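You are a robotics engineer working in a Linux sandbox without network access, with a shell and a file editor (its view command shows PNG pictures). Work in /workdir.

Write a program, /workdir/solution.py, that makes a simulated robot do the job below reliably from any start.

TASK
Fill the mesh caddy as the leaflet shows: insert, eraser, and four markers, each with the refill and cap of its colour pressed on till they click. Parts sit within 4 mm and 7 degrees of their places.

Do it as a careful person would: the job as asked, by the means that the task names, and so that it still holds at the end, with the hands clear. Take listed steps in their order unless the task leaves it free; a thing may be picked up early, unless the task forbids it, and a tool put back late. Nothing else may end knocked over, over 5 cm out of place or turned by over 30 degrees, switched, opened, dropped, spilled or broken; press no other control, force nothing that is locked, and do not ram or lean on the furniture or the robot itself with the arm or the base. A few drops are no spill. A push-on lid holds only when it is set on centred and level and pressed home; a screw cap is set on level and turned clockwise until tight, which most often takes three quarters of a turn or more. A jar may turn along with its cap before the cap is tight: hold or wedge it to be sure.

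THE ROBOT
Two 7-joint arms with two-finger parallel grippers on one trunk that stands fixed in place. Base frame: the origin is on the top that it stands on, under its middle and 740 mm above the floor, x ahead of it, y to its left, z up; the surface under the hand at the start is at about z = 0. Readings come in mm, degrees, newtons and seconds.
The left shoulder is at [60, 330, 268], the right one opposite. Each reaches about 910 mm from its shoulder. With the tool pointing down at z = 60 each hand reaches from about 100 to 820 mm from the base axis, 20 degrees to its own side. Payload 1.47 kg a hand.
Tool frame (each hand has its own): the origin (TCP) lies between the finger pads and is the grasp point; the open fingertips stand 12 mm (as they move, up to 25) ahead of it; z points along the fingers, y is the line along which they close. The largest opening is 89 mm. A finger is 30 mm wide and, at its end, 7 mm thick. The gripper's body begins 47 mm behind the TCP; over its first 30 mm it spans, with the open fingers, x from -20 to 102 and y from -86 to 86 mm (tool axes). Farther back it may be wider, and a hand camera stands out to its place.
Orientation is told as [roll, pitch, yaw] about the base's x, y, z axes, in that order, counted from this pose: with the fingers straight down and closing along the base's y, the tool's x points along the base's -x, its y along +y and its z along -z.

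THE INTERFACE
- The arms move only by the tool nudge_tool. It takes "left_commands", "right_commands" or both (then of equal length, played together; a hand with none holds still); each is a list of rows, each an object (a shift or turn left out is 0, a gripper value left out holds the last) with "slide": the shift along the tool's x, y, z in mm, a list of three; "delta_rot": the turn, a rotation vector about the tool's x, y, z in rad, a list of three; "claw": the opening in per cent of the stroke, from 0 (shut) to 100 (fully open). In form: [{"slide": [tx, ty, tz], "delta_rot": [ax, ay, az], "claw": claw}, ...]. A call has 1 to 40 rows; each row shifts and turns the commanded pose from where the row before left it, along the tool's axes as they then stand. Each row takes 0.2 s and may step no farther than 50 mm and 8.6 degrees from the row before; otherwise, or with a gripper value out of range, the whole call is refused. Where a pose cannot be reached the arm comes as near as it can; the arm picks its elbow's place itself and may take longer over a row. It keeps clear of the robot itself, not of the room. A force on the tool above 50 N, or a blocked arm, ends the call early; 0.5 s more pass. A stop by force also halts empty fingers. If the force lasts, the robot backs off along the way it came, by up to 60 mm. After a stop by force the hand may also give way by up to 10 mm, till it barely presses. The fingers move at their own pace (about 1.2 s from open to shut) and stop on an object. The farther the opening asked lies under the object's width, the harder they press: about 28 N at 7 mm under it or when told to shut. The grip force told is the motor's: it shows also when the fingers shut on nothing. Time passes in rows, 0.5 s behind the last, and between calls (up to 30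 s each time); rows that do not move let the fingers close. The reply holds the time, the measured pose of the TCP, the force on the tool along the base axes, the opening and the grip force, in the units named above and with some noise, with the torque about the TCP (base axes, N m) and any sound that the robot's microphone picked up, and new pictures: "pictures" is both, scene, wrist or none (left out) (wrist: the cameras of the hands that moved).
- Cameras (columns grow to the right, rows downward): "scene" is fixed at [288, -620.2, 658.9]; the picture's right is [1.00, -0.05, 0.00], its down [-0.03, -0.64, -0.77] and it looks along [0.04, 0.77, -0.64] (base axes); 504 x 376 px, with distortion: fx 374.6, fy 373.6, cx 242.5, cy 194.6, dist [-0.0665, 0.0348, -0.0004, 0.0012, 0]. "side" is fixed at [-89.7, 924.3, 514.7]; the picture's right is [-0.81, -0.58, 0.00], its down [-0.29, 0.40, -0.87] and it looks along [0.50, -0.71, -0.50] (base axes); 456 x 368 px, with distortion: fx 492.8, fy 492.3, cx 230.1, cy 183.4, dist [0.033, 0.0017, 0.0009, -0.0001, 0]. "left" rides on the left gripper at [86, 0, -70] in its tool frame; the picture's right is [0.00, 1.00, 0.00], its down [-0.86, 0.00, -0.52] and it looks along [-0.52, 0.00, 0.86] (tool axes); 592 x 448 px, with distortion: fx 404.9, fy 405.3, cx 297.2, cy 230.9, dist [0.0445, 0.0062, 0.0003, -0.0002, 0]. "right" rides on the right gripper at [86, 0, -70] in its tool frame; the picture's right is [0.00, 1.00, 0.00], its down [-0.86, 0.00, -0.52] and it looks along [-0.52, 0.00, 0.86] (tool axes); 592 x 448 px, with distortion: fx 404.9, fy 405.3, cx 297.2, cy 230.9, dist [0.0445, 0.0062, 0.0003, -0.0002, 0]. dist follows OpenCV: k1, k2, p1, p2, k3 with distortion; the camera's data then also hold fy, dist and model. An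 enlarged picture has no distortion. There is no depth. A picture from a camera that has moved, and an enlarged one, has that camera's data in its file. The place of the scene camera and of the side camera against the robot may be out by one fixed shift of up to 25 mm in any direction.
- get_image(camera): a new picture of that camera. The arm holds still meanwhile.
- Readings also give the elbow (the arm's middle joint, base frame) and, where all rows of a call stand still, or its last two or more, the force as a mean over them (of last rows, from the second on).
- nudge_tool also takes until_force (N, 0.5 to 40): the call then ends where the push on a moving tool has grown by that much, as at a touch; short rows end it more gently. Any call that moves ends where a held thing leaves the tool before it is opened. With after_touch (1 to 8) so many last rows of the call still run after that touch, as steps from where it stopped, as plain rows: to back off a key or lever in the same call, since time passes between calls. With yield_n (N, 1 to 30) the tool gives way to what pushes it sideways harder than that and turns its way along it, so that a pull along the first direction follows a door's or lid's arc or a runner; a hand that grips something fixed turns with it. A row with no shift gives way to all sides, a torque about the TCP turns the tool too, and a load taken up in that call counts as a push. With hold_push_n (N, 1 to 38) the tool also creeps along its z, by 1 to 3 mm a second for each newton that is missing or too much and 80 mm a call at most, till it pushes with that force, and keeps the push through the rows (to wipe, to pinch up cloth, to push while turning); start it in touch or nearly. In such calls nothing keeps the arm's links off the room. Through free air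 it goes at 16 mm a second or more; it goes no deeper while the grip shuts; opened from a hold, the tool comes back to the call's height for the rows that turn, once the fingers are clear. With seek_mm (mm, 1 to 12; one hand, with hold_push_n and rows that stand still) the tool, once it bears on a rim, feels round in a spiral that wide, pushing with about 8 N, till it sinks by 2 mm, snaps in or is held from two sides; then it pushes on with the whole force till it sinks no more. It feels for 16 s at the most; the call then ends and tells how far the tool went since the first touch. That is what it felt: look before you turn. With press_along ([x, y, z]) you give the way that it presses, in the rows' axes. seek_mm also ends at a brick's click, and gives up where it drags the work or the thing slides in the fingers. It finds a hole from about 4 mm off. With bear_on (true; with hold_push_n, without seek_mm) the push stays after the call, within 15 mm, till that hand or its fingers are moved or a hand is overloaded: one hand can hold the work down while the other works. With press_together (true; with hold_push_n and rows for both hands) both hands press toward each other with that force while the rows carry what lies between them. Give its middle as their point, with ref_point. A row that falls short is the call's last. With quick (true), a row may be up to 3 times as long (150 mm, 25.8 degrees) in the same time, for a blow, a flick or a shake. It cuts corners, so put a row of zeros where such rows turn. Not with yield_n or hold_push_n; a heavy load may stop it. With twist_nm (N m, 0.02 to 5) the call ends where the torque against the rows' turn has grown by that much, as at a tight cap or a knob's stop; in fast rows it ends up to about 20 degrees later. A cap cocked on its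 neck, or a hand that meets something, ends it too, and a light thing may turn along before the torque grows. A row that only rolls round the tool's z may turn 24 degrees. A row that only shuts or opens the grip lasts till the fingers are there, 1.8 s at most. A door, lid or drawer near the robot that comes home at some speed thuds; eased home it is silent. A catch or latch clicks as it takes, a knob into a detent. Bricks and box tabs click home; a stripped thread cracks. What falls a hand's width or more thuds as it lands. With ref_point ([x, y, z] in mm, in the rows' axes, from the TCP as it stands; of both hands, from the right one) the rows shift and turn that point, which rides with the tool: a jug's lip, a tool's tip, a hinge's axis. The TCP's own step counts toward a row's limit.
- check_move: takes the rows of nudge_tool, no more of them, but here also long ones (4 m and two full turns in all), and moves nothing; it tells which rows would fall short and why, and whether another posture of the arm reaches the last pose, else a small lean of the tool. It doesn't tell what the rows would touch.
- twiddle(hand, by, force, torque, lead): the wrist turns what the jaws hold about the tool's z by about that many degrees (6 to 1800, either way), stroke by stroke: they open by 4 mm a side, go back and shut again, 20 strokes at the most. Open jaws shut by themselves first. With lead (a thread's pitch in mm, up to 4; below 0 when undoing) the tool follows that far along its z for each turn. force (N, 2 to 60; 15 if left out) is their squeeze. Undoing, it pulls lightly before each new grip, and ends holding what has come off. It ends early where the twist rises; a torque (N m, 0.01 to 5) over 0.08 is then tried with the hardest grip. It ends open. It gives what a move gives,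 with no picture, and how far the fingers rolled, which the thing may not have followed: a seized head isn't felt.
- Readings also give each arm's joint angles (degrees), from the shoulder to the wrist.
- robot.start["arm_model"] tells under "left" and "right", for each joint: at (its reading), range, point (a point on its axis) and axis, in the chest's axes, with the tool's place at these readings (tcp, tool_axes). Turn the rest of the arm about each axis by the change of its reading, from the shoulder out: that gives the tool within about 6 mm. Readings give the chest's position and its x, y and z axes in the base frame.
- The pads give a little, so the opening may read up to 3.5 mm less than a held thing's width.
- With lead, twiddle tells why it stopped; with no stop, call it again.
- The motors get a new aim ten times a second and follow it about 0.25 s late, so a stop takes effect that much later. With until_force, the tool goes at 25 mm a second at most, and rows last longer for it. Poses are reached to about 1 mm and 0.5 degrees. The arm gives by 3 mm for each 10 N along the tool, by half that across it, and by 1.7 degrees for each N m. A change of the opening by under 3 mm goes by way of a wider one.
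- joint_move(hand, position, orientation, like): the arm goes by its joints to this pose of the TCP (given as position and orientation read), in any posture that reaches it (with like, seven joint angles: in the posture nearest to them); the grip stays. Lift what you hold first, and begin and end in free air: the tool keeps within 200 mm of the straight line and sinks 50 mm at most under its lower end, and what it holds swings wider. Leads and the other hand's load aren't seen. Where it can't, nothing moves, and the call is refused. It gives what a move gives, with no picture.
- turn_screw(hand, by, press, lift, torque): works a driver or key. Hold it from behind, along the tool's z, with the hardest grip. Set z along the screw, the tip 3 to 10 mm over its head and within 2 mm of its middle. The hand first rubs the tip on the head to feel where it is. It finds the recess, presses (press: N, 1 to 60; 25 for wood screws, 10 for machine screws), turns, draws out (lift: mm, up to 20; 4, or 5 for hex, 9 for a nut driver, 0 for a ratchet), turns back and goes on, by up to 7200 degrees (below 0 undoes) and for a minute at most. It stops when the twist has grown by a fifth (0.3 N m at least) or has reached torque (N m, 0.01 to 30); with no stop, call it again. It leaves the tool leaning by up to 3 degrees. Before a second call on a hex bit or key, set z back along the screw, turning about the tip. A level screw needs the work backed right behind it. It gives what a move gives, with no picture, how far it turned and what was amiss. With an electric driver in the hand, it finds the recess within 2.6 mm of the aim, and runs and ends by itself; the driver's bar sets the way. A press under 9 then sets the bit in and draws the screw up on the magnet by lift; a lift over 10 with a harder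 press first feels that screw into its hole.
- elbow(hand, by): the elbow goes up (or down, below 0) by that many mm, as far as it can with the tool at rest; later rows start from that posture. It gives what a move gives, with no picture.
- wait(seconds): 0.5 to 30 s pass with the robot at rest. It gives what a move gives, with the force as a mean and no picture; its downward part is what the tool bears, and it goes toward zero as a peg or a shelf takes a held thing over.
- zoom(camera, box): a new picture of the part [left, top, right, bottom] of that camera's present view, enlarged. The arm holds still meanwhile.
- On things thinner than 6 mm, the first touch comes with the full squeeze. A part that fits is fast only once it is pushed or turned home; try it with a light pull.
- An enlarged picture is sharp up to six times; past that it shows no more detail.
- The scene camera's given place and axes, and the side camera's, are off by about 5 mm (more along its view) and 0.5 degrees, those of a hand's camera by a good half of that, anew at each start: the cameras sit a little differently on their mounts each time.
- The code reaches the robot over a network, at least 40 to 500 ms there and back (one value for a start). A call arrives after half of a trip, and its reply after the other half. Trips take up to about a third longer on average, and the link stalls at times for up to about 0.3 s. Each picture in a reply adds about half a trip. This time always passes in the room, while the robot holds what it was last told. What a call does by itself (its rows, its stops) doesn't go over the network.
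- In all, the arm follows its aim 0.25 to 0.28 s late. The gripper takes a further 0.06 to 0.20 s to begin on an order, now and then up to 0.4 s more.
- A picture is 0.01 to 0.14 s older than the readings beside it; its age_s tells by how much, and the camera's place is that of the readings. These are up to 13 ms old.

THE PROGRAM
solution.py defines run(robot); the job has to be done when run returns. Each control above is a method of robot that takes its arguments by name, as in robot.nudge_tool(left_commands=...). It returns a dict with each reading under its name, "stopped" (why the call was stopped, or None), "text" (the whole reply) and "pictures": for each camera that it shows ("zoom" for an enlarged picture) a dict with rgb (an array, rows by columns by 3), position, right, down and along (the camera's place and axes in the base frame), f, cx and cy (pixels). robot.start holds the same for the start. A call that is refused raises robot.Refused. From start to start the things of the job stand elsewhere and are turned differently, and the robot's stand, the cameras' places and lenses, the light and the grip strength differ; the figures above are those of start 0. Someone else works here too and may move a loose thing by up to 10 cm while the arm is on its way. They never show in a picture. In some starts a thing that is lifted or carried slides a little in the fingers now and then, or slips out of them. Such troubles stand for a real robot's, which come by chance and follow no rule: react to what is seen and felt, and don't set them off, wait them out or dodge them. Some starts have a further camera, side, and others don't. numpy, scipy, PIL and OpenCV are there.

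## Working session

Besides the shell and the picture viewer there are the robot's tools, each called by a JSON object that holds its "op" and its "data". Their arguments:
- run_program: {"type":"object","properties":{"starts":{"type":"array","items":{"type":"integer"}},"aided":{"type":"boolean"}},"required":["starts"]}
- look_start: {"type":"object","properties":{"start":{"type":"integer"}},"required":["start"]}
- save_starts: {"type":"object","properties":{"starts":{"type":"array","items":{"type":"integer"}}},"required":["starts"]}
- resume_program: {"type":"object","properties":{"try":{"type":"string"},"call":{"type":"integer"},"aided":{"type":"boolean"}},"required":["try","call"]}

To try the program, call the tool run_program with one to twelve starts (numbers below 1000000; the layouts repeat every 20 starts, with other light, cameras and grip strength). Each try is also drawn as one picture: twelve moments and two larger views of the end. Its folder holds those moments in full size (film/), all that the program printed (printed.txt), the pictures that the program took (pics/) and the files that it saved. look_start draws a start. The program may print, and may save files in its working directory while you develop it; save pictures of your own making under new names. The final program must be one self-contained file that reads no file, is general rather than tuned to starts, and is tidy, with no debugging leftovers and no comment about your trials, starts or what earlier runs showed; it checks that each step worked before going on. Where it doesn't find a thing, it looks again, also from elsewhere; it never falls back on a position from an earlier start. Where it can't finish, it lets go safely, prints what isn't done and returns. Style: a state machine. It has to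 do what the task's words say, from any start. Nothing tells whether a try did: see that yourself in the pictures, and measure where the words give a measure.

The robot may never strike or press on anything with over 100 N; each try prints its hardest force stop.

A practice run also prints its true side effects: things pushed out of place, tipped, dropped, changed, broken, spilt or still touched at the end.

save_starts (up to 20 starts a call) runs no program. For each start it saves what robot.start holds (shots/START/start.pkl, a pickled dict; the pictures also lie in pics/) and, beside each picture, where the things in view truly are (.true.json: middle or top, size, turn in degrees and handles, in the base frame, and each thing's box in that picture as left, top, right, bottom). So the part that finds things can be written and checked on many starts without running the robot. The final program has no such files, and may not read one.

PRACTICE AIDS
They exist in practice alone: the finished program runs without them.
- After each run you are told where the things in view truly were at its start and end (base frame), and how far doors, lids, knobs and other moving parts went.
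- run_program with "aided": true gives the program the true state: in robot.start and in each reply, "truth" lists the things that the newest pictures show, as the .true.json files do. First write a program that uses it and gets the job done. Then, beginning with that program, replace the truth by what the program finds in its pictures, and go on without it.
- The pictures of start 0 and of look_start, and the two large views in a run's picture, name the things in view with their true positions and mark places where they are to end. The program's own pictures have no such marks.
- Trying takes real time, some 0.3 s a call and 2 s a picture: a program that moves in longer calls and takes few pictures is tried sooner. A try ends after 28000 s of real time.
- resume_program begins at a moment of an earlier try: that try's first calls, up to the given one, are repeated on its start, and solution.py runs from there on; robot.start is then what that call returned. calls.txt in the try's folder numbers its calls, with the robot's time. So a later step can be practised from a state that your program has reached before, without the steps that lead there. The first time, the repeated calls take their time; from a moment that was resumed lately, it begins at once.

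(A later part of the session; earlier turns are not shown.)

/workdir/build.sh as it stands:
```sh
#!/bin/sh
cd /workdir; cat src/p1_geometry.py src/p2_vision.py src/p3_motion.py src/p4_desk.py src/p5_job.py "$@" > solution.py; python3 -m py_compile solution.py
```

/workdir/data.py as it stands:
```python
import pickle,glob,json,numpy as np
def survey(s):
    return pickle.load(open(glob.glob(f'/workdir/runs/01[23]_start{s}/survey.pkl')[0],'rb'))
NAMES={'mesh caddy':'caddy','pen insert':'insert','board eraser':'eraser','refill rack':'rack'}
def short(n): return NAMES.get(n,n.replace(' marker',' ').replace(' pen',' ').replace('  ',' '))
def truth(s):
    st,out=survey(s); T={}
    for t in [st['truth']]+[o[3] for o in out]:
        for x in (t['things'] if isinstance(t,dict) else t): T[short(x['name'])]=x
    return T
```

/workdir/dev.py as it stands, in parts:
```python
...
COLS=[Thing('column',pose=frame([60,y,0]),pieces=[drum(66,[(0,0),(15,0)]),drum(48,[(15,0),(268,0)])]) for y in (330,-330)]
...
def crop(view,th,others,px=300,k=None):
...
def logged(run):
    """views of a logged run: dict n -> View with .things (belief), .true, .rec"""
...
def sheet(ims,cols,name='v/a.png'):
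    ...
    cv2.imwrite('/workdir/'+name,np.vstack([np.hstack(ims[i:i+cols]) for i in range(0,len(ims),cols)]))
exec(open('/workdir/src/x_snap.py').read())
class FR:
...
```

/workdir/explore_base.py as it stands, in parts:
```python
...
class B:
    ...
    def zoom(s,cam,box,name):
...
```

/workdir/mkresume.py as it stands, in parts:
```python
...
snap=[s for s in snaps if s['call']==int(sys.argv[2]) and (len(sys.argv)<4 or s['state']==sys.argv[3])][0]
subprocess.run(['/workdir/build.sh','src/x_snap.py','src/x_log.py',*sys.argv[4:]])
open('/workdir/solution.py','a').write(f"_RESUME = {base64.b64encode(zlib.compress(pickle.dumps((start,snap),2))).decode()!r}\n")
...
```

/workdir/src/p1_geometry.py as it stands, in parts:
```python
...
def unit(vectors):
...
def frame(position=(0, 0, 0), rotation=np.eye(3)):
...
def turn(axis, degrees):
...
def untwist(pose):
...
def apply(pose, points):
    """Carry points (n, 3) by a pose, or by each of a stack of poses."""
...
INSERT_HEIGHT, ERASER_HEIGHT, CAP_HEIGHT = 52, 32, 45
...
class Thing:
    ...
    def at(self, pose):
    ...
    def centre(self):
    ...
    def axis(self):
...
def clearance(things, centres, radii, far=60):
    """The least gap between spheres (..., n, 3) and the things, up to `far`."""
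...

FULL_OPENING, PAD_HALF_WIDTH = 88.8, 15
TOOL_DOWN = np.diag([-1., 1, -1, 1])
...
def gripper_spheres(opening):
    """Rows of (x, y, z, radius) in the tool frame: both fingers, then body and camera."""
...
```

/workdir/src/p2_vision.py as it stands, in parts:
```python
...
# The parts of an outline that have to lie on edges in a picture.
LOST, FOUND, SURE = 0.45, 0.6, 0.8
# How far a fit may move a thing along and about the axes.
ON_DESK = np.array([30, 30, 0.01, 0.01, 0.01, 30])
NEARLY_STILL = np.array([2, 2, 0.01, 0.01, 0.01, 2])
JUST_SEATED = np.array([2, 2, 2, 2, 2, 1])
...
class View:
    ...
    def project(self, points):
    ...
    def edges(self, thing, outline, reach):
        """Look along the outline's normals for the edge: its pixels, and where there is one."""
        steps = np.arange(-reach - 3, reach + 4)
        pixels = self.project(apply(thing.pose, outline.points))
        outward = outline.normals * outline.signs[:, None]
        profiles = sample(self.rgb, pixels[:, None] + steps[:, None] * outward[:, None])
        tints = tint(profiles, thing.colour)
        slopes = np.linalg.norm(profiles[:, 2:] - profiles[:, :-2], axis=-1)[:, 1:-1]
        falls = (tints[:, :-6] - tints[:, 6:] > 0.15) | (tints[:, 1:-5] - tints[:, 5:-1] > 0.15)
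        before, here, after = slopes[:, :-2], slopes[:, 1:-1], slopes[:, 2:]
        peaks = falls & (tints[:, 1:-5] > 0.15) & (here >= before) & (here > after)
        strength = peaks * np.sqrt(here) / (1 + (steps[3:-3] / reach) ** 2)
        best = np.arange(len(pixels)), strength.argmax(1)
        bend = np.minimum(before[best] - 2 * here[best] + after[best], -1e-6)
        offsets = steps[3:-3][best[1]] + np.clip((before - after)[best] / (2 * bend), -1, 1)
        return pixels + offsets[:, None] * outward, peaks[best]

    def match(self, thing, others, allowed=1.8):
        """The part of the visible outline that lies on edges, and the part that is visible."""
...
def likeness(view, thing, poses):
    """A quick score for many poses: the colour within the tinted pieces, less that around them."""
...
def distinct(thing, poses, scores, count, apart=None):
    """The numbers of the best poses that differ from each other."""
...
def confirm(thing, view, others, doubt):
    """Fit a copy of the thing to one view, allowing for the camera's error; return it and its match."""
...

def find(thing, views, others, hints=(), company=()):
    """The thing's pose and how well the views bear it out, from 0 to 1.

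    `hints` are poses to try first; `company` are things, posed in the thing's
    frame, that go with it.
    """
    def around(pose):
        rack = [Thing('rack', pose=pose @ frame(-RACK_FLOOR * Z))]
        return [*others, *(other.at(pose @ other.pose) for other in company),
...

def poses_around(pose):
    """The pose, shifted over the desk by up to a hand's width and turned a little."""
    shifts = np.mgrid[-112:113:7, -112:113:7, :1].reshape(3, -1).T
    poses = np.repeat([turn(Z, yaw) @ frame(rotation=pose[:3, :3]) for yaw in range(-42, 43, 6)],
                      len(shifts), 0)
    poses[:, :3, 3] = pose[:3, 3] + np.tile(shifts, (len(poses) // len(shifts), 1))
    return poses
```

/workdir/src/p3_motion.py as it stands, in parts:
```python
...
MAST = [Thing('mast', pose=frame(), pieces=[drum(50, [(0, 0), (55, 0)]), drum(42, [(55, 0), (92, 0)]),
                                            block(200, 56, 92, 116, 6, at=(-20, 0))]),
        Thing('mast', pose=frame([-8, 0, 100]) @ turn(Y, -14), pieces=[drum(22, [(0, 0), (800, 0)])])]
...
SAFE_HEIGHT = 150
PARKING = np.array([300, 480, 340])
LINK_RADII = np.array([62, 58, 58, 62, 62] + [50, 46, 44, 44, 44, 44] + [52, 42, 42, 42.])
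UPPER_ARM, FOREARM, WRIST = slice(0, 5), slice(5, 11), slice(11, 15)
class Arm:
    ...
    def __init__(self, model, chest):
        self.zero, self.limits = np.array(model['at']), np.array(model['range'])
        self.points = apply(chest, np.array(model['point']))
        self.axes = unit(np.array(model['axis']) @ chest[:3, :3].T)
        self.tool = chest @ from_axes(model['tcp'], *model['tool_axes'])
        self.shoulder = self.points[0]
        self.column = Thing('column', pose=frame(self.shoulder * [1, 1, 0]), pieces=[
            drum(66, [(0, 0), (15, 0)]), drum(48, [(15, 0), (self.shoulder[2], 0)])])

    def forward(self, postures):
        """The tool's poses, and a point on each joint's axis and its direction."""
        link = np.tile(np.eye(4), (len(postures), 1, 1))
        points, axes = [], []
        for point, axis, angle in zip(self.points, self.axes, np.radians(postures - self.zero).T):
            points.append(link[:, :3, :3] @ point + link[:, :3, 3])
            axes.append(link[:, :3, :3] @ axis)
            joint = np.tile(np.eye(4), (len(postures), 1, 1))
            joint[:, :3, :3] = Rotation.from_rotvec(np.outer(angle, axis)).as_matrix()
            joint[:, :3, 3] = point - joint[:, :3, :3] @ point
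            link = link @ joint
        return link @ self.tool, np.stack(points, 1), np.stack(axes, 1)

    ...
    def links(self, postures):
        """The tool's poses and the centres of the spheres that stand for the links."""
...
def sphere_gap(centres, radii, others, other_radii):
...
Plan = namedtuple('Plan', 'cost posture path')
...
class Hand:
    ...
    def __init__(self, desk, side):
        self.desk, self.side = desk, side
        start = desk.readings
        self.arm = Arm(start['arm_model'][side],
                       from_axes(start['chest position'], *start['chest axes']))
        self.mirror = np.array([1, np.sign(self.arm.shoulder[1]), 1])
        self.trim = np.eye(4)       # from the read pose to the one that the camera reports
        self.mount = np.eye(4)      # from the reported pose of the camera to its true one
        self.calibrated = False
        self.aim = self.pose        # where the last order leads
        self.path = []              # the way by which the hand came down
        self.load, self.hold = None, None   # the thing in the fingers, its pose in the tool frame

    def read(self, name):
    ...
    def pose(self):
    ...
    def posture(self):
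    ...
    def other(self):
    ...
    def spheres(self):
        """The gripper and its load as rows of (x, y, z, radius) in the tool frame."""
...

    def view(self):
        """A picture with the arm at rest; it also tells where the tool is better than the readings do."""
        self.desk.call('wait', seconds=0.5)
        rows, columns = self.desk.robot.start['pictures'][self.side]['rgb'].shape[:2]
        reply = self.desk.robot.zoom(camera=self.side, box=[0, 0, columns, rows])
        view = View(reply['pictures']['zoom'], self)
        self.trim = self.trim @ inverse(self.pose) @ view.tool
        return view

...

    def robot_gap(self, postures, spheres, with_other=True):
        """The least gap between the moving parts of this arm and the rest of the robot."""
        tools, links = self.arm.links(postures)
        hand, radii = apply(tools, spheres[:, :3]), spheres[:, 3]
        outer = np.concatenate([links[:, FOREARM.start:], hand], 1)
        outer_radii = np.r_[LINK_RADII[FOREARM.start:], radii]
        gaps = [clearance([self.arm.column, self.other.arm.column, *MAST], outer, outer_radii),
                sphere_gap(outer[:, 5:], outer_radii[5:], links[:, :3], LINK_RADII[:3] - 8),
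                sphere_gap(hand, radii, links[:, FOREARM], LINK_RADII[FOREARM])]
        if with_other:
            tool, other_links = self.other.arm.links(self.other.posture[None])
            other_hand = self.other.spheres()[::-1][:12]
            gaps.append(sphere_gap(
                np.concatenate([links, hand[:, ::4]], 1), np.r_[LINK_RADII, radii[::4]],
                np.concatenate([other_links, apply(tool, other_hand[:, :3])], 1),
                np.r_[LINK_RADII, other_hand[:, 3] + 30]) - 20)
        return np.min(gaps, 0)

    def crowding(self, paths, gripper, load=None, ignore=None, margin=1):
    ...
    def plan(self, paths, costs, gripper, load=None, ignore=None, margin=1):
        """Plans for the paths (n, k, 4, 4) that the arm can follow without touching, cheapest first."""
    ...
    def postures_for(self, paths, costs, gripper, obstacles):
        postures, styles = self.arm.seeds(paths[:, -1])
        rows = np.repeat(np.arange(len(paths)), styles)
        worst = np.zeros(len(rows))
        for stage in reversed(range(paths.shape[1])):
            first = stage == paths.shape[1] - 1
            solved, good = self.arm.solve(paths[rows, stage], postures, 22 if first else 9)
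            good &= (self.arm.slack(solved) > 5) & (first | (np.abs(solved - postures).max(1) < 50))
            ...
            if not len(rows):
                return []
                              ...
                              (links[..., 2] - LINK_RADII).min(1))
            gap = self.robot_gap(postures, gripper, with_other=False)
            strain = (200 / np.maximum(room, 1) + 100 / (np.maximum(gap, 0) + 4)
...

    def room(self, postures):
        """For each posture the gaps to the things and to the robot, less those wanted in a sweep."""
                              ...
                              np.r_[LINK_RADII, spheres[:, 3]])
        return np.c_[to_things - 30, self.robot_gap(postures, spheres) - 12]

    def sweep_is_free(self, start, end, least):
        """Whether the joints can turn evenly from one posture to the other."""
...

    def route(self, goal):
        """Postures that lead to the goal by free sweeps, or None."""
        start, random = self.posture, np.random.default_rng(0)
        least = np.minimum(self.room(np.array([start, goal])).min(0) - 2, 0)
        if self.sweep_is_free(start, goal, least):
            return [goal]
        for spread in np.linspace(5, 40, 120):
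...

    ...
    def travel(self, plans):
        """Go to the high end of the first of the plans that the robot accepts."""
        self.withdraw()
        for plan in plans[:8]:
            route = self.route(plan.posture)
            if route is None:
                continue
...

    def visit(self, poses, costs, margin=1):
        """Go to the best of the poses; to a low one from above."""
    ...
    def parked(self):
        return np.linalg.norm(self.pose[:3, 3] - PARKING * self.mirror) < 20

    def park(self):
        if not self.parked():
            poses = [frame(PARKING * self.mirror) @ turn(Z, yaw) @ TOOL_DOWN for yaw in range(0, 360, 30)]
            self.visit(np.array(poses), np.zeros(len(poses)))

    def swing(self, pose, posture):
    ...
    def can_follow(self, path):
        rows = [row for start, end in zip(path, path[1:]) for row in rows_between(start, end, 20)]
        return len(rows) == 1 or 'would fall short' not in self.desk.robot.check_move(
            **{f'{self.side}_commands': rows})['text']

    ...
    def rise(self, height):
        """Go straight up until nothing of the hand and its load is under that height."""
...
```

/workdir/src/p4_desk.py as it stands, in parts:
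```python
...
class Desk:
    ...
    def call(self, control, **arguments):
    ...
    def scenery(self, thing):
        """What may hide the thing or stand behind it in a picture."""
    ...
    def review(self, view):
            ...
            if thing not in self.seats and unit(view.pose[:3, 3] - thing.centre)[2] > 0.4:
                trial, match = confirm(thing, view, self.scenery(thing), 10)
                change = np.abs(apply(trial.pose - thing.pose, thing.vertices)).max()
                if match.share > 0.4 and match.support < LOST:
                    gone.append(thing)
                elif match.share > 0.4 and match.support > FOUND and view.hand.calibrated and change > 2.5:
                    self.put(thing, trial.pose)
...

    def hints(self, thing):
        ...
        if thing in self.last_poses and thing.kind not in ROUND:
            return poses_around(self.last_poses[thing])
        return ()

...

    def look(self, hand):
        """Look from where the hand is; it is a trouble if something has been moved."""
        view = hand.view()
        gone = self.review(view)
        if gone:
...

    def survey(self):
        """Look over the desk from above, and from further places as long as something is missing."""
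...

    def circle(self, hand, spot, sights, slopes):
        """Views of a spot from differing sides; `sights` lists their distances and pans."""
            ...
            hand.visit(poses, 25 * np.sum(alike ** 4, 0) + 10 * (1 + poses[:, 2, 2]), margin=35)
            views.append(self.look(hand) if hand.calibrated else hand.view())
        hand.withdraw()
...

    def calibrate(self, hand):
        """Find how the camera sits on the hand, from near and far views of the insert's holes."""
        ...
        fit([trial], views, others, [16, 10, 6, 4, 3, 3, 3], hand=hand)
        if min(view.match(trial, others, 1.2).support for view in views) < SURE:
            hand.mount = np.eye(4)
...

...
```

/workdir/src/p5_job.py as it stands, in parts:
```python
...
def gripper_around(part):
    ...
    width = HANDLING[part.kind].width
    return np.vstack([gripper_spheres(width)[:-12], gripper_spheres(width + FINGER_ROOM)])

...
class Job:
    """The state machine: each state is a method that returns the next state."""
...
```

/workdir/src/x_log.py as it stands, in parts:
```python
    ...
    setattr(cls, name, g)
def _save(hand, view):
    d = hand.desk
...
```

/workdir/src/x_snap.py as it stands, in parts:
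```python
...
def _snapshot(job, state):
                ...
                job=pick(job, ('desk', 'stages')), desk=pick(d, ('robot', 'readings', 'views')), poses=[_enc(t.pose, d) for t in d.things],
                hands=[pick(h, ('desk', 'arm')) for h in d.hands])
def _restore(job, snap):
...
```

View /workdir/v/a.png

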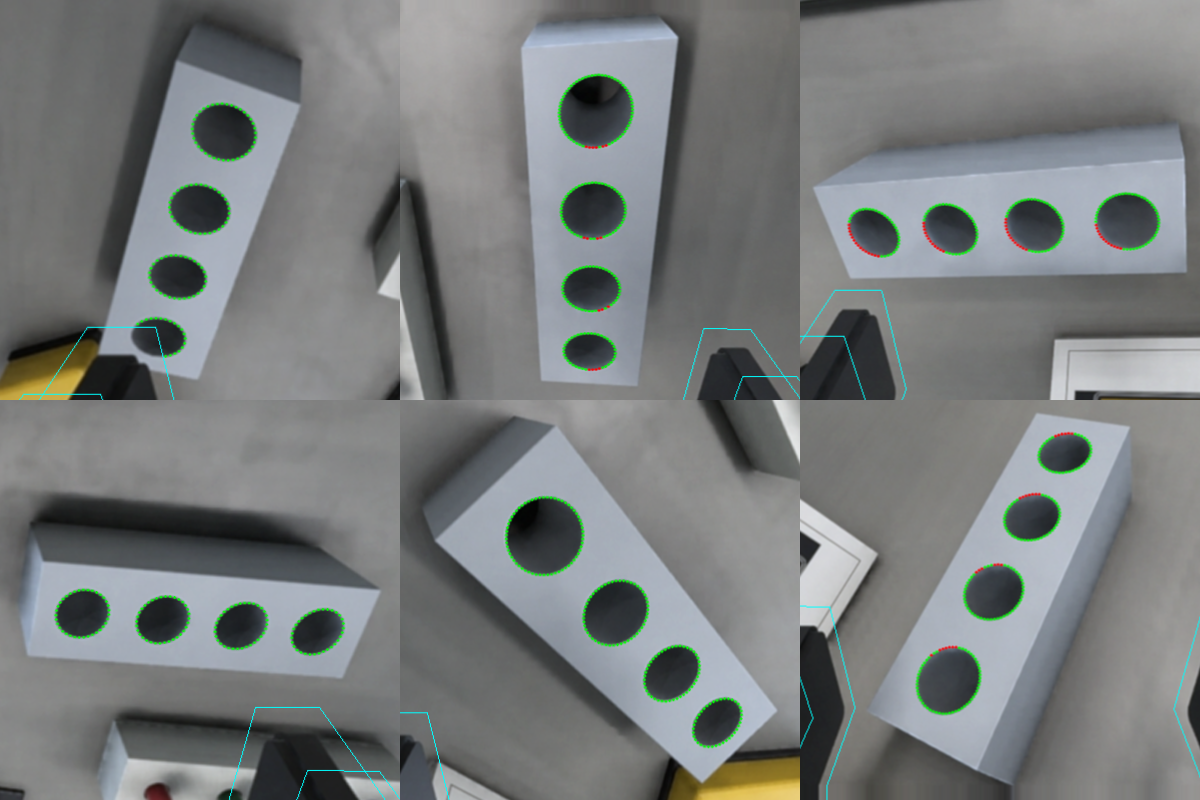

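```bash
cd /workdir && cat > /tmp/c0.py <<'E'
exec(open('/workdir/dev.py').read())
V=logged('018_start0'); ims=[]
for n in range(1,31):
    v=V[n]
    if 'green barrel' in v.things:
        t=v.things['green barrel']; others=[x for x in v.things.values() if x is not t]+MAST+COLS
        tr,m=confirm(t,v,others,10)
        print(n,v.hand.side,v.hand.calibrated,t.centre.round(1),t.axis.round(2),'->',tr.centre.round(1),tr.axis.round(2),np.round(m,2))
        if n in (22,23,24,25,26,27,28,29): ims.append(crop(v,t,others,300))
sheet(ims,4)
E
python3 /tmp/c0.py
```

```text
7 right False [269.1 384.7  10.2] [1. 0. 0.] -> [269.1 384.7  10.2] [1. 0. 0.] [0 0]
8 right False [269.1 384.7  10.2] [1. 0. 0.] -> [269.1 384.7  10.2] [1. 0. 0.] [0 0]
9 right False [269.1 384.7  10.2] [1. 0. 0.] -> [269.1 384.7  10.2] [1. 0. 0.] [0 0]
10 right False [269.1 384.7  10.2] [1. 0. 0.] -> [269.1 384.7  10.2] [1. 0. 0.] [0 0]
11 right False [269.1 384.7  10.2] [1. 0. 0.] -> [269.1 384.7  10.2] [1. 0. 0.] [0 0]
12 right False [269.1 384.7  10.2] [1. 0. 0.] -> [269.1 384.7  10.2] [1. 0. 0.] [0 0]
13 right True [269.1 384.7  10.2] [1. 0. 0.] -> [269.1 384.7  10.2] [1. 0. 0.] [0 0]
14 right True [269.1 384.7  10.2] [1. 0. 0.] -> [269.1 384.7  10.2] [1. 0. 0.] [0 0]
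15 right True [269.1 384.7  10.2] [1. 0. 0.] -> [269.1 384.7  10.2] [1. 0. 0.] [0 0]
16 right True [269.1 384.7  10.2] [1. 0. 0.] -> [269.1 384.7  10.2] [1. 0. 0.] [0 0]
17 right True [269.1 384.7  10.2] [1. 0. 0.] -> [269.1 384.7  10.2] [1. 0. 0.] [0 0]
18 right True [269.1 384.7  10.2] [1. 0. 0.] -> [269.1 384.7  10.2] [1. 0. 0.] [0 0]
19 right True [269.1 384.7  10.2] [1. 0. 0.] -> [269.1 384.7  10.2] [1. 0. 0.] [0 0]
20 right True [269.1 384.7  10.2] [1. 0. 0.] -> [269.1 384.7  10.2] [1. 0. 0.] [0 0]
21 right True [269.1 384.7  10.2] [1. 0. 0.] -> [269.1 384.7  10.2] [1. 0. 0.] [0 0]
22 left False [269.1 384.7  10.2] [1. 0. 0.] -> [269.1 384.7  10.2] [1. 0. 0.] [0 0]
23 left False [269.1 384.7  10.2] [1. 0. 0.] -> [270.2 377.5  10.2] [ 1.   -0.06  0.  ] [0.95 0.37]
24 left False [269.1 384.7  10.2] [1. 0. 0.] -> [269.1 384.7  10.2] [1. 0. 0.] [0 0]
25 left False [269.1 384.7  10.2] [1. 0. 0.] -> [267.  382.4  10.2] [ 1.   -0.04  0.  ] [0.89 1.  ]
26 left False [269.1 384.7  10.2] [1. 0. 0.] -> [269.1 384.7  10.2] [1. 0. 0.] [0 0]
27 left False [269.1 384.7  10.2] [1. 0. 0.] -> [269.1 384.7  10.2] [1. 0. 0.] [0 0]
28 left True [265.9 385.   10.2] [1.   0.09 0.  ] -> [266.4 382.5  10.2] [1.   0.09 0.  ] [0.49 1.  ]
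29 left True [265.9 385.   10.2] [1.   0.09 0.  ] -> [266.9 380.7  10.2] [ 1.    0.05 -0.  ] [0.52 1.  ]
```

View /workdir/v/a.png

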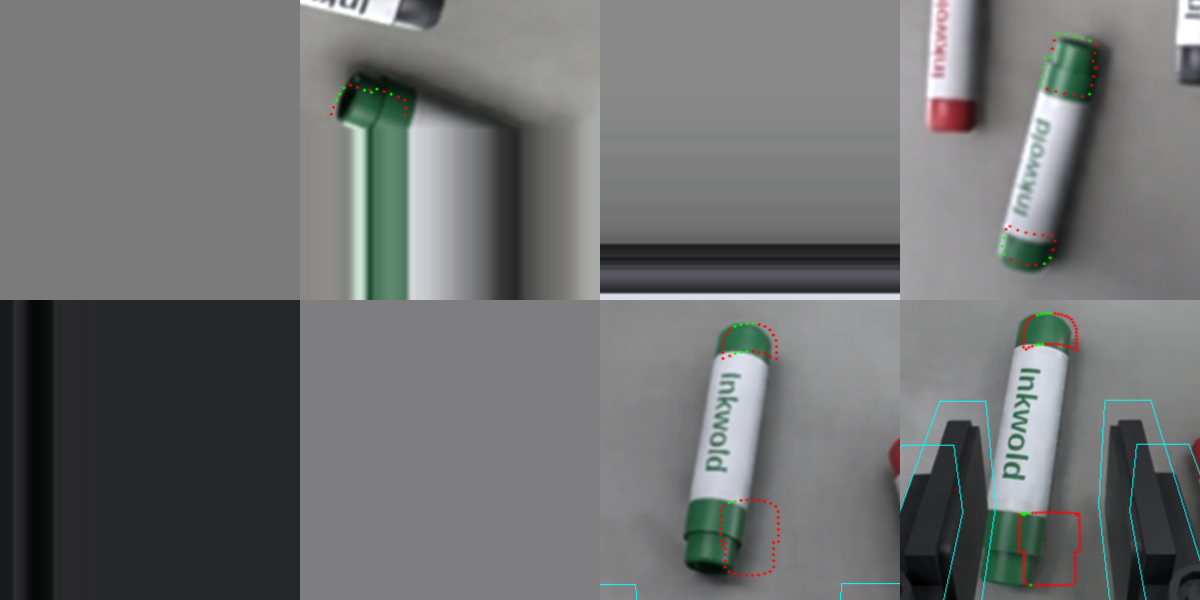

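```bash
cd /workdir && cat > /tmp/c2.py <<'E'
exec(open('/workdir/dev.py').read())
V=logged('018_start2'); ims=[]
last=V[max(V)].things['black cap']; print(untwist(last.pose),last.axis,last.centre)
for n,v in V.items():
    t=last; others=[x for k,x in v.things.items() if k!='black cap']+MAST+COLS
    tr,m=confirm(t,v,others,6)
    if m.share>0.3:
        fl=t.at(t.pose@frame([0,0,CAP_HEIGHT])@turn(X,180)); tr2,m2=confirm(fl,v,others,6)
        ray=unit(v.pose[:3,3]-t.centre)
        print(n,v.hand.side,round(np.linalg.norm(v.pose[:3,3]-t.centre)),'axis.ray',round(ray@t.axis,2),np.round(m,2),np.round(m2,2), v.rec['truth'].get('black cap'))
        p=v.project(t.centre[None])[0]; r=45*v.focal/np.linalg.norm(v.pose[:3,3]-t.centre)
        im=cv2.getRectSubPix(np.clip(v.rgb[...,::-1]*260,0,255).astype(np.uint8),(int(2*r),int(2*r)),tuple(map(float,p)))
        ims.append(cv2.resize(im,(300,300),interpolation=cv2.INTER_CUBIC))
sheet(ims[:12],4)
print(pickle.load(open('/workdir/shots/2/start.pkl','rb'))['arm_model']['left']['range'])
E
python3 /tmp/c2.py
```

```text
[ 150.29376954 -319.64456775   11.10000645   12.32983952   89.38501904
  -12.32983193] [ 9.62655276e-01 -2.70730160e-01 -2.86635575e-07] [ 171.95351325 -325.73599635   11.1       ]
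4 right 471 axis.ray 0.39 [1. 1.] [1. 1.] {'name': 'black pen cap', 'centre': [172.0, -325.0, 11.0], 'size': [23.0, 23.0, 45.0], 'yaw': 74.0, 'tilt': 90, 'foot_top_z': [-5.0, 27.0]}
5 right 494 axis.ray 0.28 [1.   0.37] [1.   0.39] {'name': 'black pen cap', 'centre': [172.0, -325.0, 11.0], 'size': [23.0, 23.0, 45.0], 'yaw': 74.0, 'tilt': 90, 'foot_top_z': [-5.0, 27.0]}
6 right 486 axis.ray 0.07 [1. 1.] [0.99 1.  ] {'name': 'black pen cap', 'centre': [172.0, -325.0, 11.0], 'size': [23.0, 23.0, 45.0], 'yaw': 74.0, 'tilt': 90, 'foot_top_z': [-5.0, 27.0]}
7 right 396 axis.ray 0.7 [1. 1.] [1. 1.] {'name': 'black pen cap', 'centre': [172.0, -325.0, 11.0], 'size': [23.0, 23.0, 45.0], 'yaw': 74.0, 'tilt': 90, 'foot_top_z': [-5.0, 27.0]}
8 right 362 axis.ray 0.56 [0.96 0.44] [0.7  0.46] {'name': 'black pen cap', 'centre': [172.0, -325.0, 11.0], 'size': [23.0, 23.0, 45.0], 'yaw': 74.0, 'tilt': 90, 'foot_top_z': [-5.0, 27.0]}
10 right 500 axis.ray 0.63 [0.87 0.76] [0.84 0.76] {'name': 'black pen cap', 'centre': [172.0, -325.0, 11.0], 'size': [23.0, 23.0, 45.0], 'yaw': 74.0, 'tilt': 90, 'foot_top_z': [-5.0, 27.0]}
12 right 407 axis.ray 0.7 [0.9 1. ] [0.9 1. ] {'name': 'black pen cap', 'centre': [172.0, -325.0, 11.0], 'size': [23.0, 23.0, 45.0], 'yaw': 74.0, 'tilt': 90, 'foot_top_z': [-5.0, 27.0]}
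22 left 478 axis.ray 0.44 [0.78 1.  ] [0.83 1.  ] {'name': 'black pen cap', 'centre': [172.0, -325.0, 11.0], 'size': [23.0, 23.0, 45.0], 'yaw': 74.0, 'tilt': 90, 'foot_top_z': [-5.0, 27.0]}
27 left 432 axis.ray 0.24 [0.69 0.42] [0.67 0.44] {'name': 'black pen cap', 'centre': [172.0, -325.0, 11.0], 'size': [23.0, 23.0, 45.0], 'yaw': 74.0, 'tilt': 90, 'foot_top_z': [-5.0, 27.0]}
30 left 413 axis.ray 0.45 [0.88 0.92] [0.83 0.92] {'name': 'black pen cap', 'centre': [172.0, -325.0, 11.0], 'size': [23.0, 23.0, 45.0], 'yaw': 74.0, 'tilt': 90, 'foot_top_z': [-5.0, 27.0]}
31 left 391 axis.ray 0.48 [0.9  0.87] [0.86 0.89] {'name': 'black pen cap', 'centre': [172.0, -325.0, 11.0], 'size': [23.0, 23.0, 45.0], 'yaw': 74.0, 'tilt': 90, 'foot_top_z': [-5.0, 27.0]}
32 left 374 axis.ray 0.5 [0.86 0.52] [0.86 0.51] {'name': 'black pen cap', 'centre': [172.0, -325.0, 11.0], 'size': [23.0, 23.0, 45.0], 'yaw': 74.0, 'tilt': 90, 'foot_top_z': [-5.0, 27.0]}
33 left 370 axis.ray 0.51 [0.68 0.38] [0.71 0.36] {'name': 'black pen cap', 'centre': [172.0, -325.0, 11.0], 'size': [23.0, 23.0, 45.0], 'yaw': 74.0, 'tilt': 90, 'foot_top_z': [-5.0, 27.0]}
42 left 478 axis.ray 0.15 [0.8  0.39] [0.81 0.39] {'name': 'black pen cap', 'centre': [172.0, -325.0, 11.0], 'size': [23.0, 23.0, 45.0], 'yaw': 74.0, 'tilt': 90, 'foot_top_z': [-5.0, 27.0]}
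43 left 460 axis.ray 0.15 [0.83 0.31] [0.77 0.33] {'name': 'black pen cap', 'centre': [172.0, -325.0, 11.0], 'size': [23.0, 23.0, 45.0], 'yaw': 74.0, 'tilt': 90, 'foot_top_z': [-5.0, 27.0]}
48 left 502 axis.ray 0.11 [0.9  0.64] [0.91 0.61] {'name': 'black pen cap', 'centre': [172.0, -325.0, 11.0], 'size': [23.0, 23.0, 45.0], 'yaw': 74.0, 'tilt': 90, 'foot_top_z': [-5.0, 27.0]}
49 left 485 axis.ray 0.12 [0.88 0.46] [0.87 0.47] {'name': 'black pen cap', 'centre': [172.0, -325.0, 11.0], 'size': [23.0, 23.0, 45.0], 'yaw': 74.0, 'tilt': 90, 'foot_top_z': [-5.0, 27.0]}
51 left 468 axis.ray 0.12 [0.86 0.36] [0.75 0.31] {'name': 'black pen cap', 'centre': [172.0, -325.0, 11.0], 'size': [23.0, 23.0, 45.0], 'yaw': 74.0, 'tilt': 90, 'foot_top_z': [-5.0, 27.0]}
52 right 349 axis.ray 0.48 [1.   0.32] [1.   0.32] {'name': 'black pen cap', 'centre': [172.0, -325.0, 11.0], 'size': [23.0, 23.0, 45.0], 'yaw': 74.0, 'tilt': 90, 'foot_top_z': [-5.0, 27.0]}
58 right 352 axis.ray 0.5 [1. 1.] [0.99 1.  ] {'name': 'black pen cap', 'centre': [172.0, -325.0, 11.0], 'size': [23.0, 23.0, 45.0], 'yaw': 74.0, 'tilt': 90, 'foot_top_z': [-5.0, 27.0]}
[[-175.0, 175.0], [-116.0, 118.0], [-175.0, 175.0], [-3.0, 181.0], [-175.0, 175.0], [-95.0, 178.0], [-175.0, 175.0]]
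```

View /workdir/v/a.png

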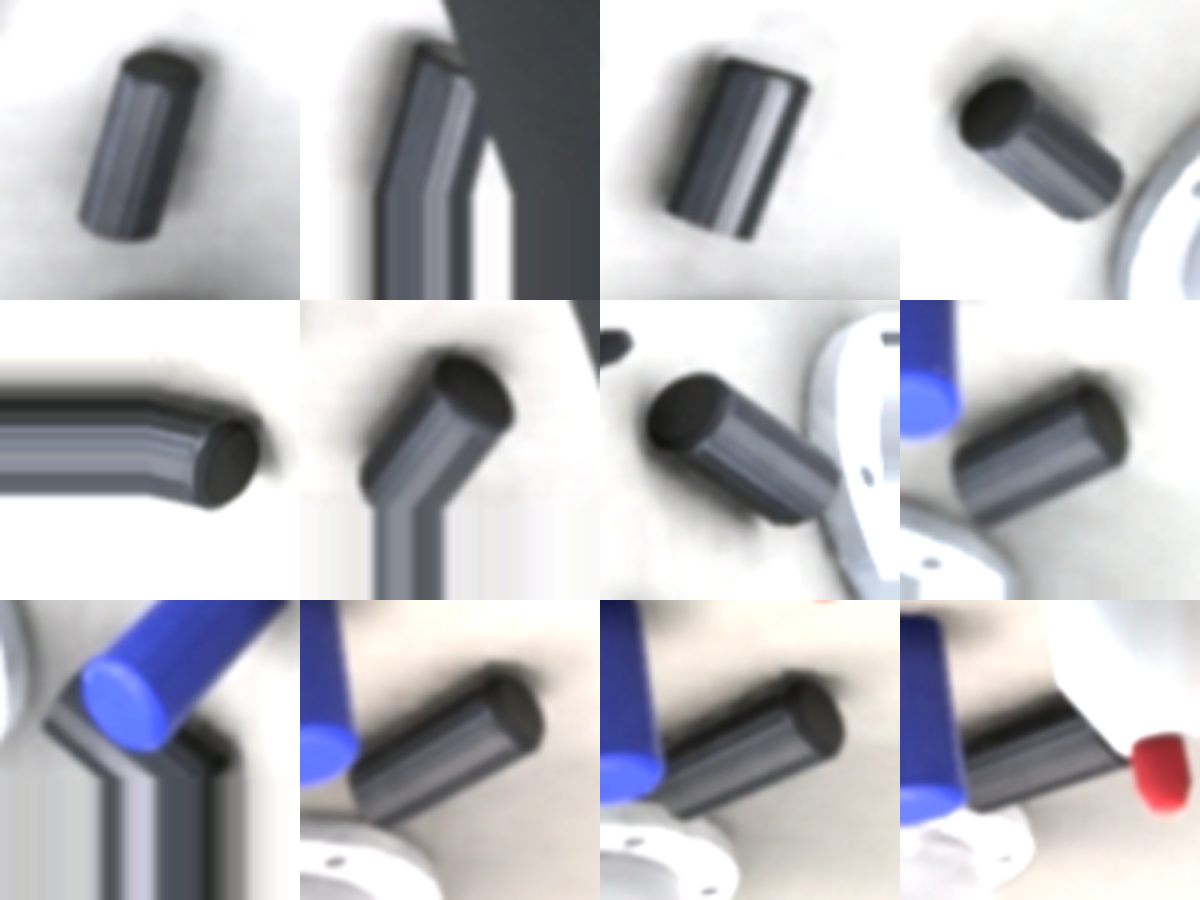

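```bash
cd /workdir && python3 - <<'E'
def edit(p,*pairs):
    s=open(p).read()
    for a,b in pairs:
        assert s.count(a)==1,(p,a,s.count(a))
        s=s.replace(a,b)
    open(p,'w').write(s)
open('/workdir/ed.py','w').write('''def edit(p,*pairs):
    p='/workdir/'+p; s=open(p).read()
    for a,b in pairs:
        assert s.count(a)==1,(p,a,s.count(a))
        s=s.replace(a,b)
    open(p,'w').write(s)
''')
edit('src/p2_vision.py',
("""        peaks = falls & (tints[:, 1:-5] > 0.15) & (here >= before) & (here > after)
""","""        faintest = 0 if thing.kind == 'insert' else 0.15      # light falls on the walls of its holes
        peaks = falls & (tints[:, 1:-5] > faintest) & (here >= before) & (here > after)
"""),
('''def find(thing, views''','''def follow(thing, view, others):
    """Like confirm, but a poor match is tried again from other poses near by."""
    tries = [confirm(thing, view, others, 10)]
    if tries[0][1].share > SEEN and tries[0][1].support < SURE:
        poses = poses_around(thing, 15, 3, 15, 3)
        tries += [confirm(thing.at(poses[i]), view, others, 4)
                  for i in distinct(thing, poses, likeness(view, thing, poses), 2, 5)]
    return max(tries, key=lambda result: result[1].support * min(result[1].share, tries[0][1].share))


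def find(thing, views'''),
("LOST, FOUND, SURE = 0.45, 0.6, 0.8\n","LOST, FOUND, SURE = 0.45, 0.6, 0.8\n# The part of an outline that has to be in sight to judge a thing by it.\nSEEN = 0.4\n"),
('''def poses_around(pose):
    """The pose, shifted over the desk by up to a hand's width and turned a little."""
    shifts = np.mgrid[-112:113:7, -112:113:7, :1].reshape(3, -1).T
    poses = np.repeat([turn(Z, yaw) @ frame(rotation=pose[:3, :3]) for yaw in range(-42, 43, 6)],
                      len(shifts), 0)
    poses[:, :3, 3] = pose[:3, 3] + np.tile(shifts, (len(poses) // len(shifts), 1))
    return poses''','''def poses_around(thing, reach, step, swing, swing_step):
    """The thing's pose, shifted over the desk and turned about its middle."""
    shifts = np.mgrid[-reach:reach + 1:step, -reach:reach + 1:step, :1].reshape(3, -1).T
    turned = [frame(thing.centre) @ turn(Z, yaw) @ frame(-thing.centre) @ thing.pose
              for yaw in range(-swing, swing + 1, swing_step)]
    poses = np.repeat(turned, len(shifts), 0)
    poses[:, :3, 3] += np.tile(shifts, (len(turned), 1))
    return poses'''))
edit('src/p3_motion.py',
("PARKING = np.array([300, 480, 340])\n",""),
('''    def forward(self, postures):''','''        # At rest the arm points outwards, with the tool down and well above the desk.
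        self.rest = np.array([0., -10, 0, 110, 0, 80, 0])
        ahead = self.forward(self.rest[None])[0][0, :3, 3] - self.shoulder
        outward = 90 * np.sign(self.shoulder[1]) - np.degrees(np.arctan2(ahead[1], ahead[0]))
        self.rest[0] = outward * np.sign(self.axes[0, 2])

    def forward(self, postures):'''),
("(self.shoulder[2], 0)])])\n\n        # At","(self.shoulder[2], 0)])])\n        # At"),
('''    def view(self):
        """A picture with the arm at rest; it also tells where the tool is better than the readings do."""
        self.desk.call('wait', seconds=0.5)
        rows, columns = self.desk.robot.start['pictures'][self.side]['rgb'].shape[:2]
        reply = self.desk.robot.zoom(camera=self.side, box=[0, 0, columns, rows])
''','''    def view(self, enlarged=1):
        """A picture with the arm at rest; it also tells where the tool is better than the readings do."""
        self.desk.call('wait', seconds=0.5)
        half = np.array(self.desk.robot.start['pictures'][self.side]['rgb'].shape[1::-1]) / 2
        box = np.r_[half - half / enlarged, half + half / enlarged].round().astype(int)
        reply = self.desk.robot.zoom(camera=self.side, box=box.tolist())
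'''),
('''    def robot_gap(self, postures, spheres, with_other=True):''','''    def robot_gap(self, postures, spheres, other_posture):'''),
('''        gaps = [clearance([self.arm.column, self.other.arm.column, *MAST], outer, outer_radii),
                sphere_gap(outer[:, 5:], outer_radii[5:], links[:, :3], LINK_RADII[:3] - 8),
                sphere_gap(hand, radii, links[:, FOREARM], LINK_RADII[FOREARM])]
        if with_other:
            tool, other_links = self.other.arm.links(self.other.posture[None])
            other_hand = self.other.spheres()[::-1][:12]
            gaps.append(sphere_gap(
                np.concatenate([links, hand[:, ::4]], 1), np.r_[LINK_RADII, radii[::4]],
                np.concatenate([other_links, apply(tool, other_hand[:, :3])], 1),
                np.r_[LINK_RADII, other_hand[:, 3] + 30]) - 20)
        return np.min(gaps, 0)
''','''        other_tool, other_links = self.other.arm.links(other_posture[None])
        other_body = self.other.spheres()[-BODY_SPHERES:]
        return np.min([
            clearance([self.arm.column, *MAST], outer, outer_radii),
            clearance([self.other.arm.column], outer, outer_radii + 30),
            sphere_gap(outer[:, 5:], outer_radii[5:], links[:, :3], LINK_RADII[:3] - 8),
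            sphere_gap(hand, radii, links[:, FOREARM], LINK_RADII[FOREARM]),
            sphere_gap(np.concatenate([links, hand[:, ::-3]], 1), np.r_[LINK_RADII, radii[::-3]] + 30,
                       np.concatenate([other_links, apply(other_tool, other_body[:, :3])], 1),
                       np.r_[LINK_RADII, other_body[:, 3] + 30])], 0)
'''),
("self.robot_gap(postures, gripper, with_other=False)","self.robot_gap(postures, gripper, self.other.arm.rest)"),
("self.robot_gap(postures, spheres) - 12","self.robot_gap(postures, spheres, self.other.posture) - 12"),
('''    def route(self, goal):
        """Postures that lead to the goal by free sweeps, or None."""
        start, random = self.posture, np.random.default_rng(0)
        least = np.minimum(self.room(np.array([start, goal])).min(0) - 2, 0)
        if self.sweep_is_free(start, goal, least):
''','''    def route(self, goal, direct):
        """Postures that lead to the goal by free sweeps, or None."""
        start, random = self.posture, self.random
        least = np.minimum(self.room(np.array([start, goal])).min(0) - 2, 0)
        if direct and self.sweep_is_free(start, goal, least):
'''),
('''        for plan in plans[:8]:
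            route = self.route(plan.posture)
''','''        for plan, direct in ((plan, direct) for direct in (True, False, False) for plan in plans[:6]):
            route = self.route(plan.posture, direct)
'''),
('''        return np.linalg.norm(self.pose[:3, 3] - PARKING * self.mirror) < 20
''','''        return np.abs(self.posture - self.arm.rest)[:2].max() < 15
'''),
('''            poses = [frame(PARKING * self.mirror) @ turn(Z, yaw) @ TOOL_DOWN for yaw in range(0, 360, 30)]
            self.visit(np.array(poses), np.zeros(len(poses)))
''','''            rests = np.array([np.r_[self.arm.rest[:6], roll] for roll in (self.posture[6] * 0.9, 0)])
            poses = self.arm.forward(rests)[0]
            self.travel([Plan(0, rest, pose[None]) for rest, pose in zip(rests, poses)])
'''),
("return len(rows) == 1 or","return len(rows) <= 1 or"),
("        self.calibrated = False\n","        self.calibrated = False\n        self.random = np.random.default_rng(0)\n"))
edit('src/p1_geometry.py',("FULL_OPENING, PAD_HALF_WIDTH = 88.8, 15","FULL_OPENING, PAD_HALF_WIDTH, BODY_SPHERES = 88.8, 15, 12"))
edit('src/x_snap.py',("pick(h, ('desk', 'arm'))","pick(h, ('desk', 'arm', 'random'))"))
edit('src/x_log.py',("def _save(hand, view):","def _save(hand, view, *a):"))
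edit('src/p4_desk.py',
("trial, match = confirm(thing, view, self.scenery(thing), 10)","trial, match = follow(thing, view, self.scenery(thing))"),
("if match.share > 0.4 and match.support < LOST","if match.share > SEEN and match.support < LOST"),
("elif match.share > 0.4 and","elif match.share > SEEN and"),
("poses_around(self.last_poses[thing])","poses_around(thing.at(self.last_poses[thing]), 112, 7, 42, 6)"),
('''    def look(self, hand):
        """Look from where the hand is; it is a trouble if something has been moved."""
        view = hand.view()
''','''    def look(self, hand):
        """Look from where the hand is; it is a trouble if something has been moved."""
        view = hand.view()
'''),
('''    def circle(self, hand, spot, sights, slopes):''','''    def circle(self, hand, spot, sights, slopes, enlarged=1):'''),
("views.append(self.look(hand) if hand.calibrated else hand.view())","views.append(self.look(hand) if hand.calibrated and enlarged == 1 else hand.view(enlarged))"),
("support for view in views) < SURE:","support for view in views) < FOUND:"),
)
edit('src/p5_job.py',("gripper_spheres(width)[:-12]","gripper_spheres(width)[:-BODY_SPHERES]"))
E
cat > src/x_probe.py <<'E'

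def _begin(self):
    d = self.desk
    for hand in d.hands: hand.rise(290)
    d.survey(); h = d.hands[1]; d.calibrate(h)
    d.circle(h, d.caps[0].centre, 3 * [(200, 0)], (0.25, 0.5), 3)
    d.circle(h, d.caps[1].centre, 2 * [(200, 0)], (1.2,), 3)
    d.circle(h, d.caps[2].centre, 2 * [(200, 0)], (1.2,), 3)
    for hand in d.hands: hand.park()
Job.begin = _begin
E
./build.sh src/x_snap.py src/x_log.py src/x_probe.py && cat > /tmp/r.py <<'E'
exec(open('/workdir/dev.py').read())
st,_=survey(0); r=FR(); r.start=st; j=Job(r)
for h in j.desk.hands: print(h.arm.rest.round(1), h.arm.links(h.arm.rest[None])[1][0].round(0)[[0,3,4,10,14]].tolist(), h.arm.forward(h.arm.rest[None])[0][0].round(2)[:3].tolist())
E
python3 /tmp/r.py
```

```text
[-90. -10.   0. 110.   0.  80.   0.] [[60.0, 330.0, 268.0], [60.0, 279.0, 556.0], [60.0, 331.0, 565.0], [60.0, 625.0, 592.0], [60.0, 758.0, 500.0]] [[0.0, 1.0, 0.0, 60.1], [1.0, -0.0, 0.0, 757.78], [0.0, 0.0, -1.0, 335.57]]
[-90. -10.   0. 110.   0.  80.   0.] [[60.0, -330.0, 268.0], [60.0, -279.0, 556.0], [60.0, -331.0, 566.0], [60.0, -625.0, 592.0], [60.0, -758.0, 500.0]] [[0.0, -1.0, 0.0, 60.1], [-1.0, -0.0, 0.0, -757.49], [-0.0, -0.0, -1.0, 335.44]]
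```

{"op": "run_program", "data": {"starts": [2], "aided": true}}

```text
start 2: the program ran to its end; ended at 131 s after 99 calls; force stops 0; side effects: none; picture: runs/019_start2/film.png
truly, at the start (base frame, mm): mesh caddy middle [327.0, -63.0, 22.0], turned 105.0 degrees; pen insert middle [429.0, -271.0, 26.0], turned -86.0 degrees; board eraser middle [452.0, 212.0, 16.0], turned 138.0 degrees; black marker barrel middle [285.0, 154.0, 10.0], turned 89.0 degrees; red marker barrel middle [336.0, 327.0, 10.0], turned 112.0 degrees; blue marker barrel middle [280.0, 94.0, 10.0], turned 110.0 degrees; green marker barrel middle [297.0, 244.0, 10.0], turned 102.0 degrees; black refill middle [341.0, -279.0, 51.0], turned -84.0 degrees; black pen cap middle [172.0, -325.0, 11.0], turned 74.0 degrees; red refill middle [332.0, -195.0, 51.0], turned -84.0 degrees; red pen cap middle [426.0, -455.0, 23.0], turned -133.0 degrees; blue refill middle [345.0, -320.0, 51.0], turned -84.0 degrees; blue pen cap middle [201.0, -261.0, 23.0], turned 118.0 degrees; green refill middle [337.0, -237.0, 51.0], turned -84.0 degrees; green pen cap middle [135.0, -88.0, 23.0], turned -128.0 degrees; refill rack middle [339.0, -258.0, 18.0], turned -84.0 degrees
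truly, at the end (base frame, mm): mesh caddy middle [327.0, -63.0, 22.0], turned 105.0 degrees; pen insert middle [429.0, -271.0, 26.0], turned -86.0 degrees; board eraser middle [452.0, 212.0, 16.0], turned 138.0 degrees; black marker barrel middle [285.0, 154.0, 10.0], turned 89.0 degrees; red marker barrel middle [336.0, 327.0, 10.0], turned 112.0 degrees; blue marker barrel middle [280.0, 94.0, 10.0], turned 110.0 degrees; green marker barrel middle [297.0, 244.0, 10.0], turned 102.0 degrees; black refill middle [341.0, -279.0, 51.0], turned -84.0 degrees; black pen cap middle [172.0, -325.0, 11.0], turned 74.0 degrees; red refill middle [332.0, -195.0, 51.0], turned -84.0 degrees; red pen cap middle [426.0, -455.0, 23.0], turned -133.0 degrees; blue refill middle [345.0, -320.0, 51.0], turned -84.0 degrees; blue pen cap middle [201.0, -261.0, 23.0], turned 118.0 degrees; green refill middle [337.0, -237.0, 51.0], turned -84.0 degrees; green pen cap middle [135.0, -88.0, 23.0], turned -128.0 degrees
```

```bash
cd /workdir && cat runs/019_start2/log.txt | cut -c1-220 && cat > /tmp/c2.py <<'E'
exec(open('/workdir/dev.py').read())
V=logged('019_start2'); ims=[]
for n in sorted(V)[-7:]:
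    v=V[n]; name='black cap' if n<=15 else 'red cap' if n<=17 else 'blue cap'
    t=v.things[name]; others=[x for k,x in v.things.items() if k!=name]+MAST+COLS
    tr,m=confirm(t,v,others,4)
    fl=t.at(t.pose@frame([0,0,CAP_HEIGHT])@turn(X,180)); tr2,m2=confirm(fl,v,others,4)
    print(n,name,round(unit(v.pose[:3,3]-t.centre)@t.axis,2),np.round(m,2),np.round(m2,2),round(v.focal))
    ims.append(crop(v,tr,others,400))
sheet(ims,4)
E
python3 /tmp/c2.py
```

```text
    search 6 unknown []
    #23 ODD joint_move 11.6s from [70.0,-48.0,2.0,143.0,-19.0,79.0,74.0] like [-4.0,-21.0,0.0,137.0,-1.0,72.0,63.0] got [-5.0,-21.0,0.0,137.0,-0.0,72.0,63.0]
    mount right [1.56,-0.57,-1.53,-0.23,0.07,-0.12] ERR[0.6,-0.3,-0.0] yaw -0.5 tilt 0
    #79 ODD joint_move 2.6s from [-4.0,3.0,-1.0,123.0,-15.0,68.0,-46.0] like [-33.0,-0.0,0.0,127.0,18.0,65.0,47.0] got [-17.0,0.0,-16.0,127.0,18.0,65.0,47.0]
13 black cap 0.12 [0.85 1.  ] [0.69 1.  ] 1214
14 black cap 0.22 [0.85 1.  ] [0.83 1.  ] 1214
15 black cap -0.07 [0.85 1.  ] [0.88 1.  ] 1214
16 red cap 0.64 [0.86 1.  ] [0.91 1.  ] 1214
17 red cap 0.64 [0.89 1.  ] [0.9 1. ] 1214
18 blue cap 0.64 [0.88 1.  ] [0.92 1.  ] 1214
19 blue cap 0.63 [0.76 1.  ] [0.91 1.  ] 1214
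```

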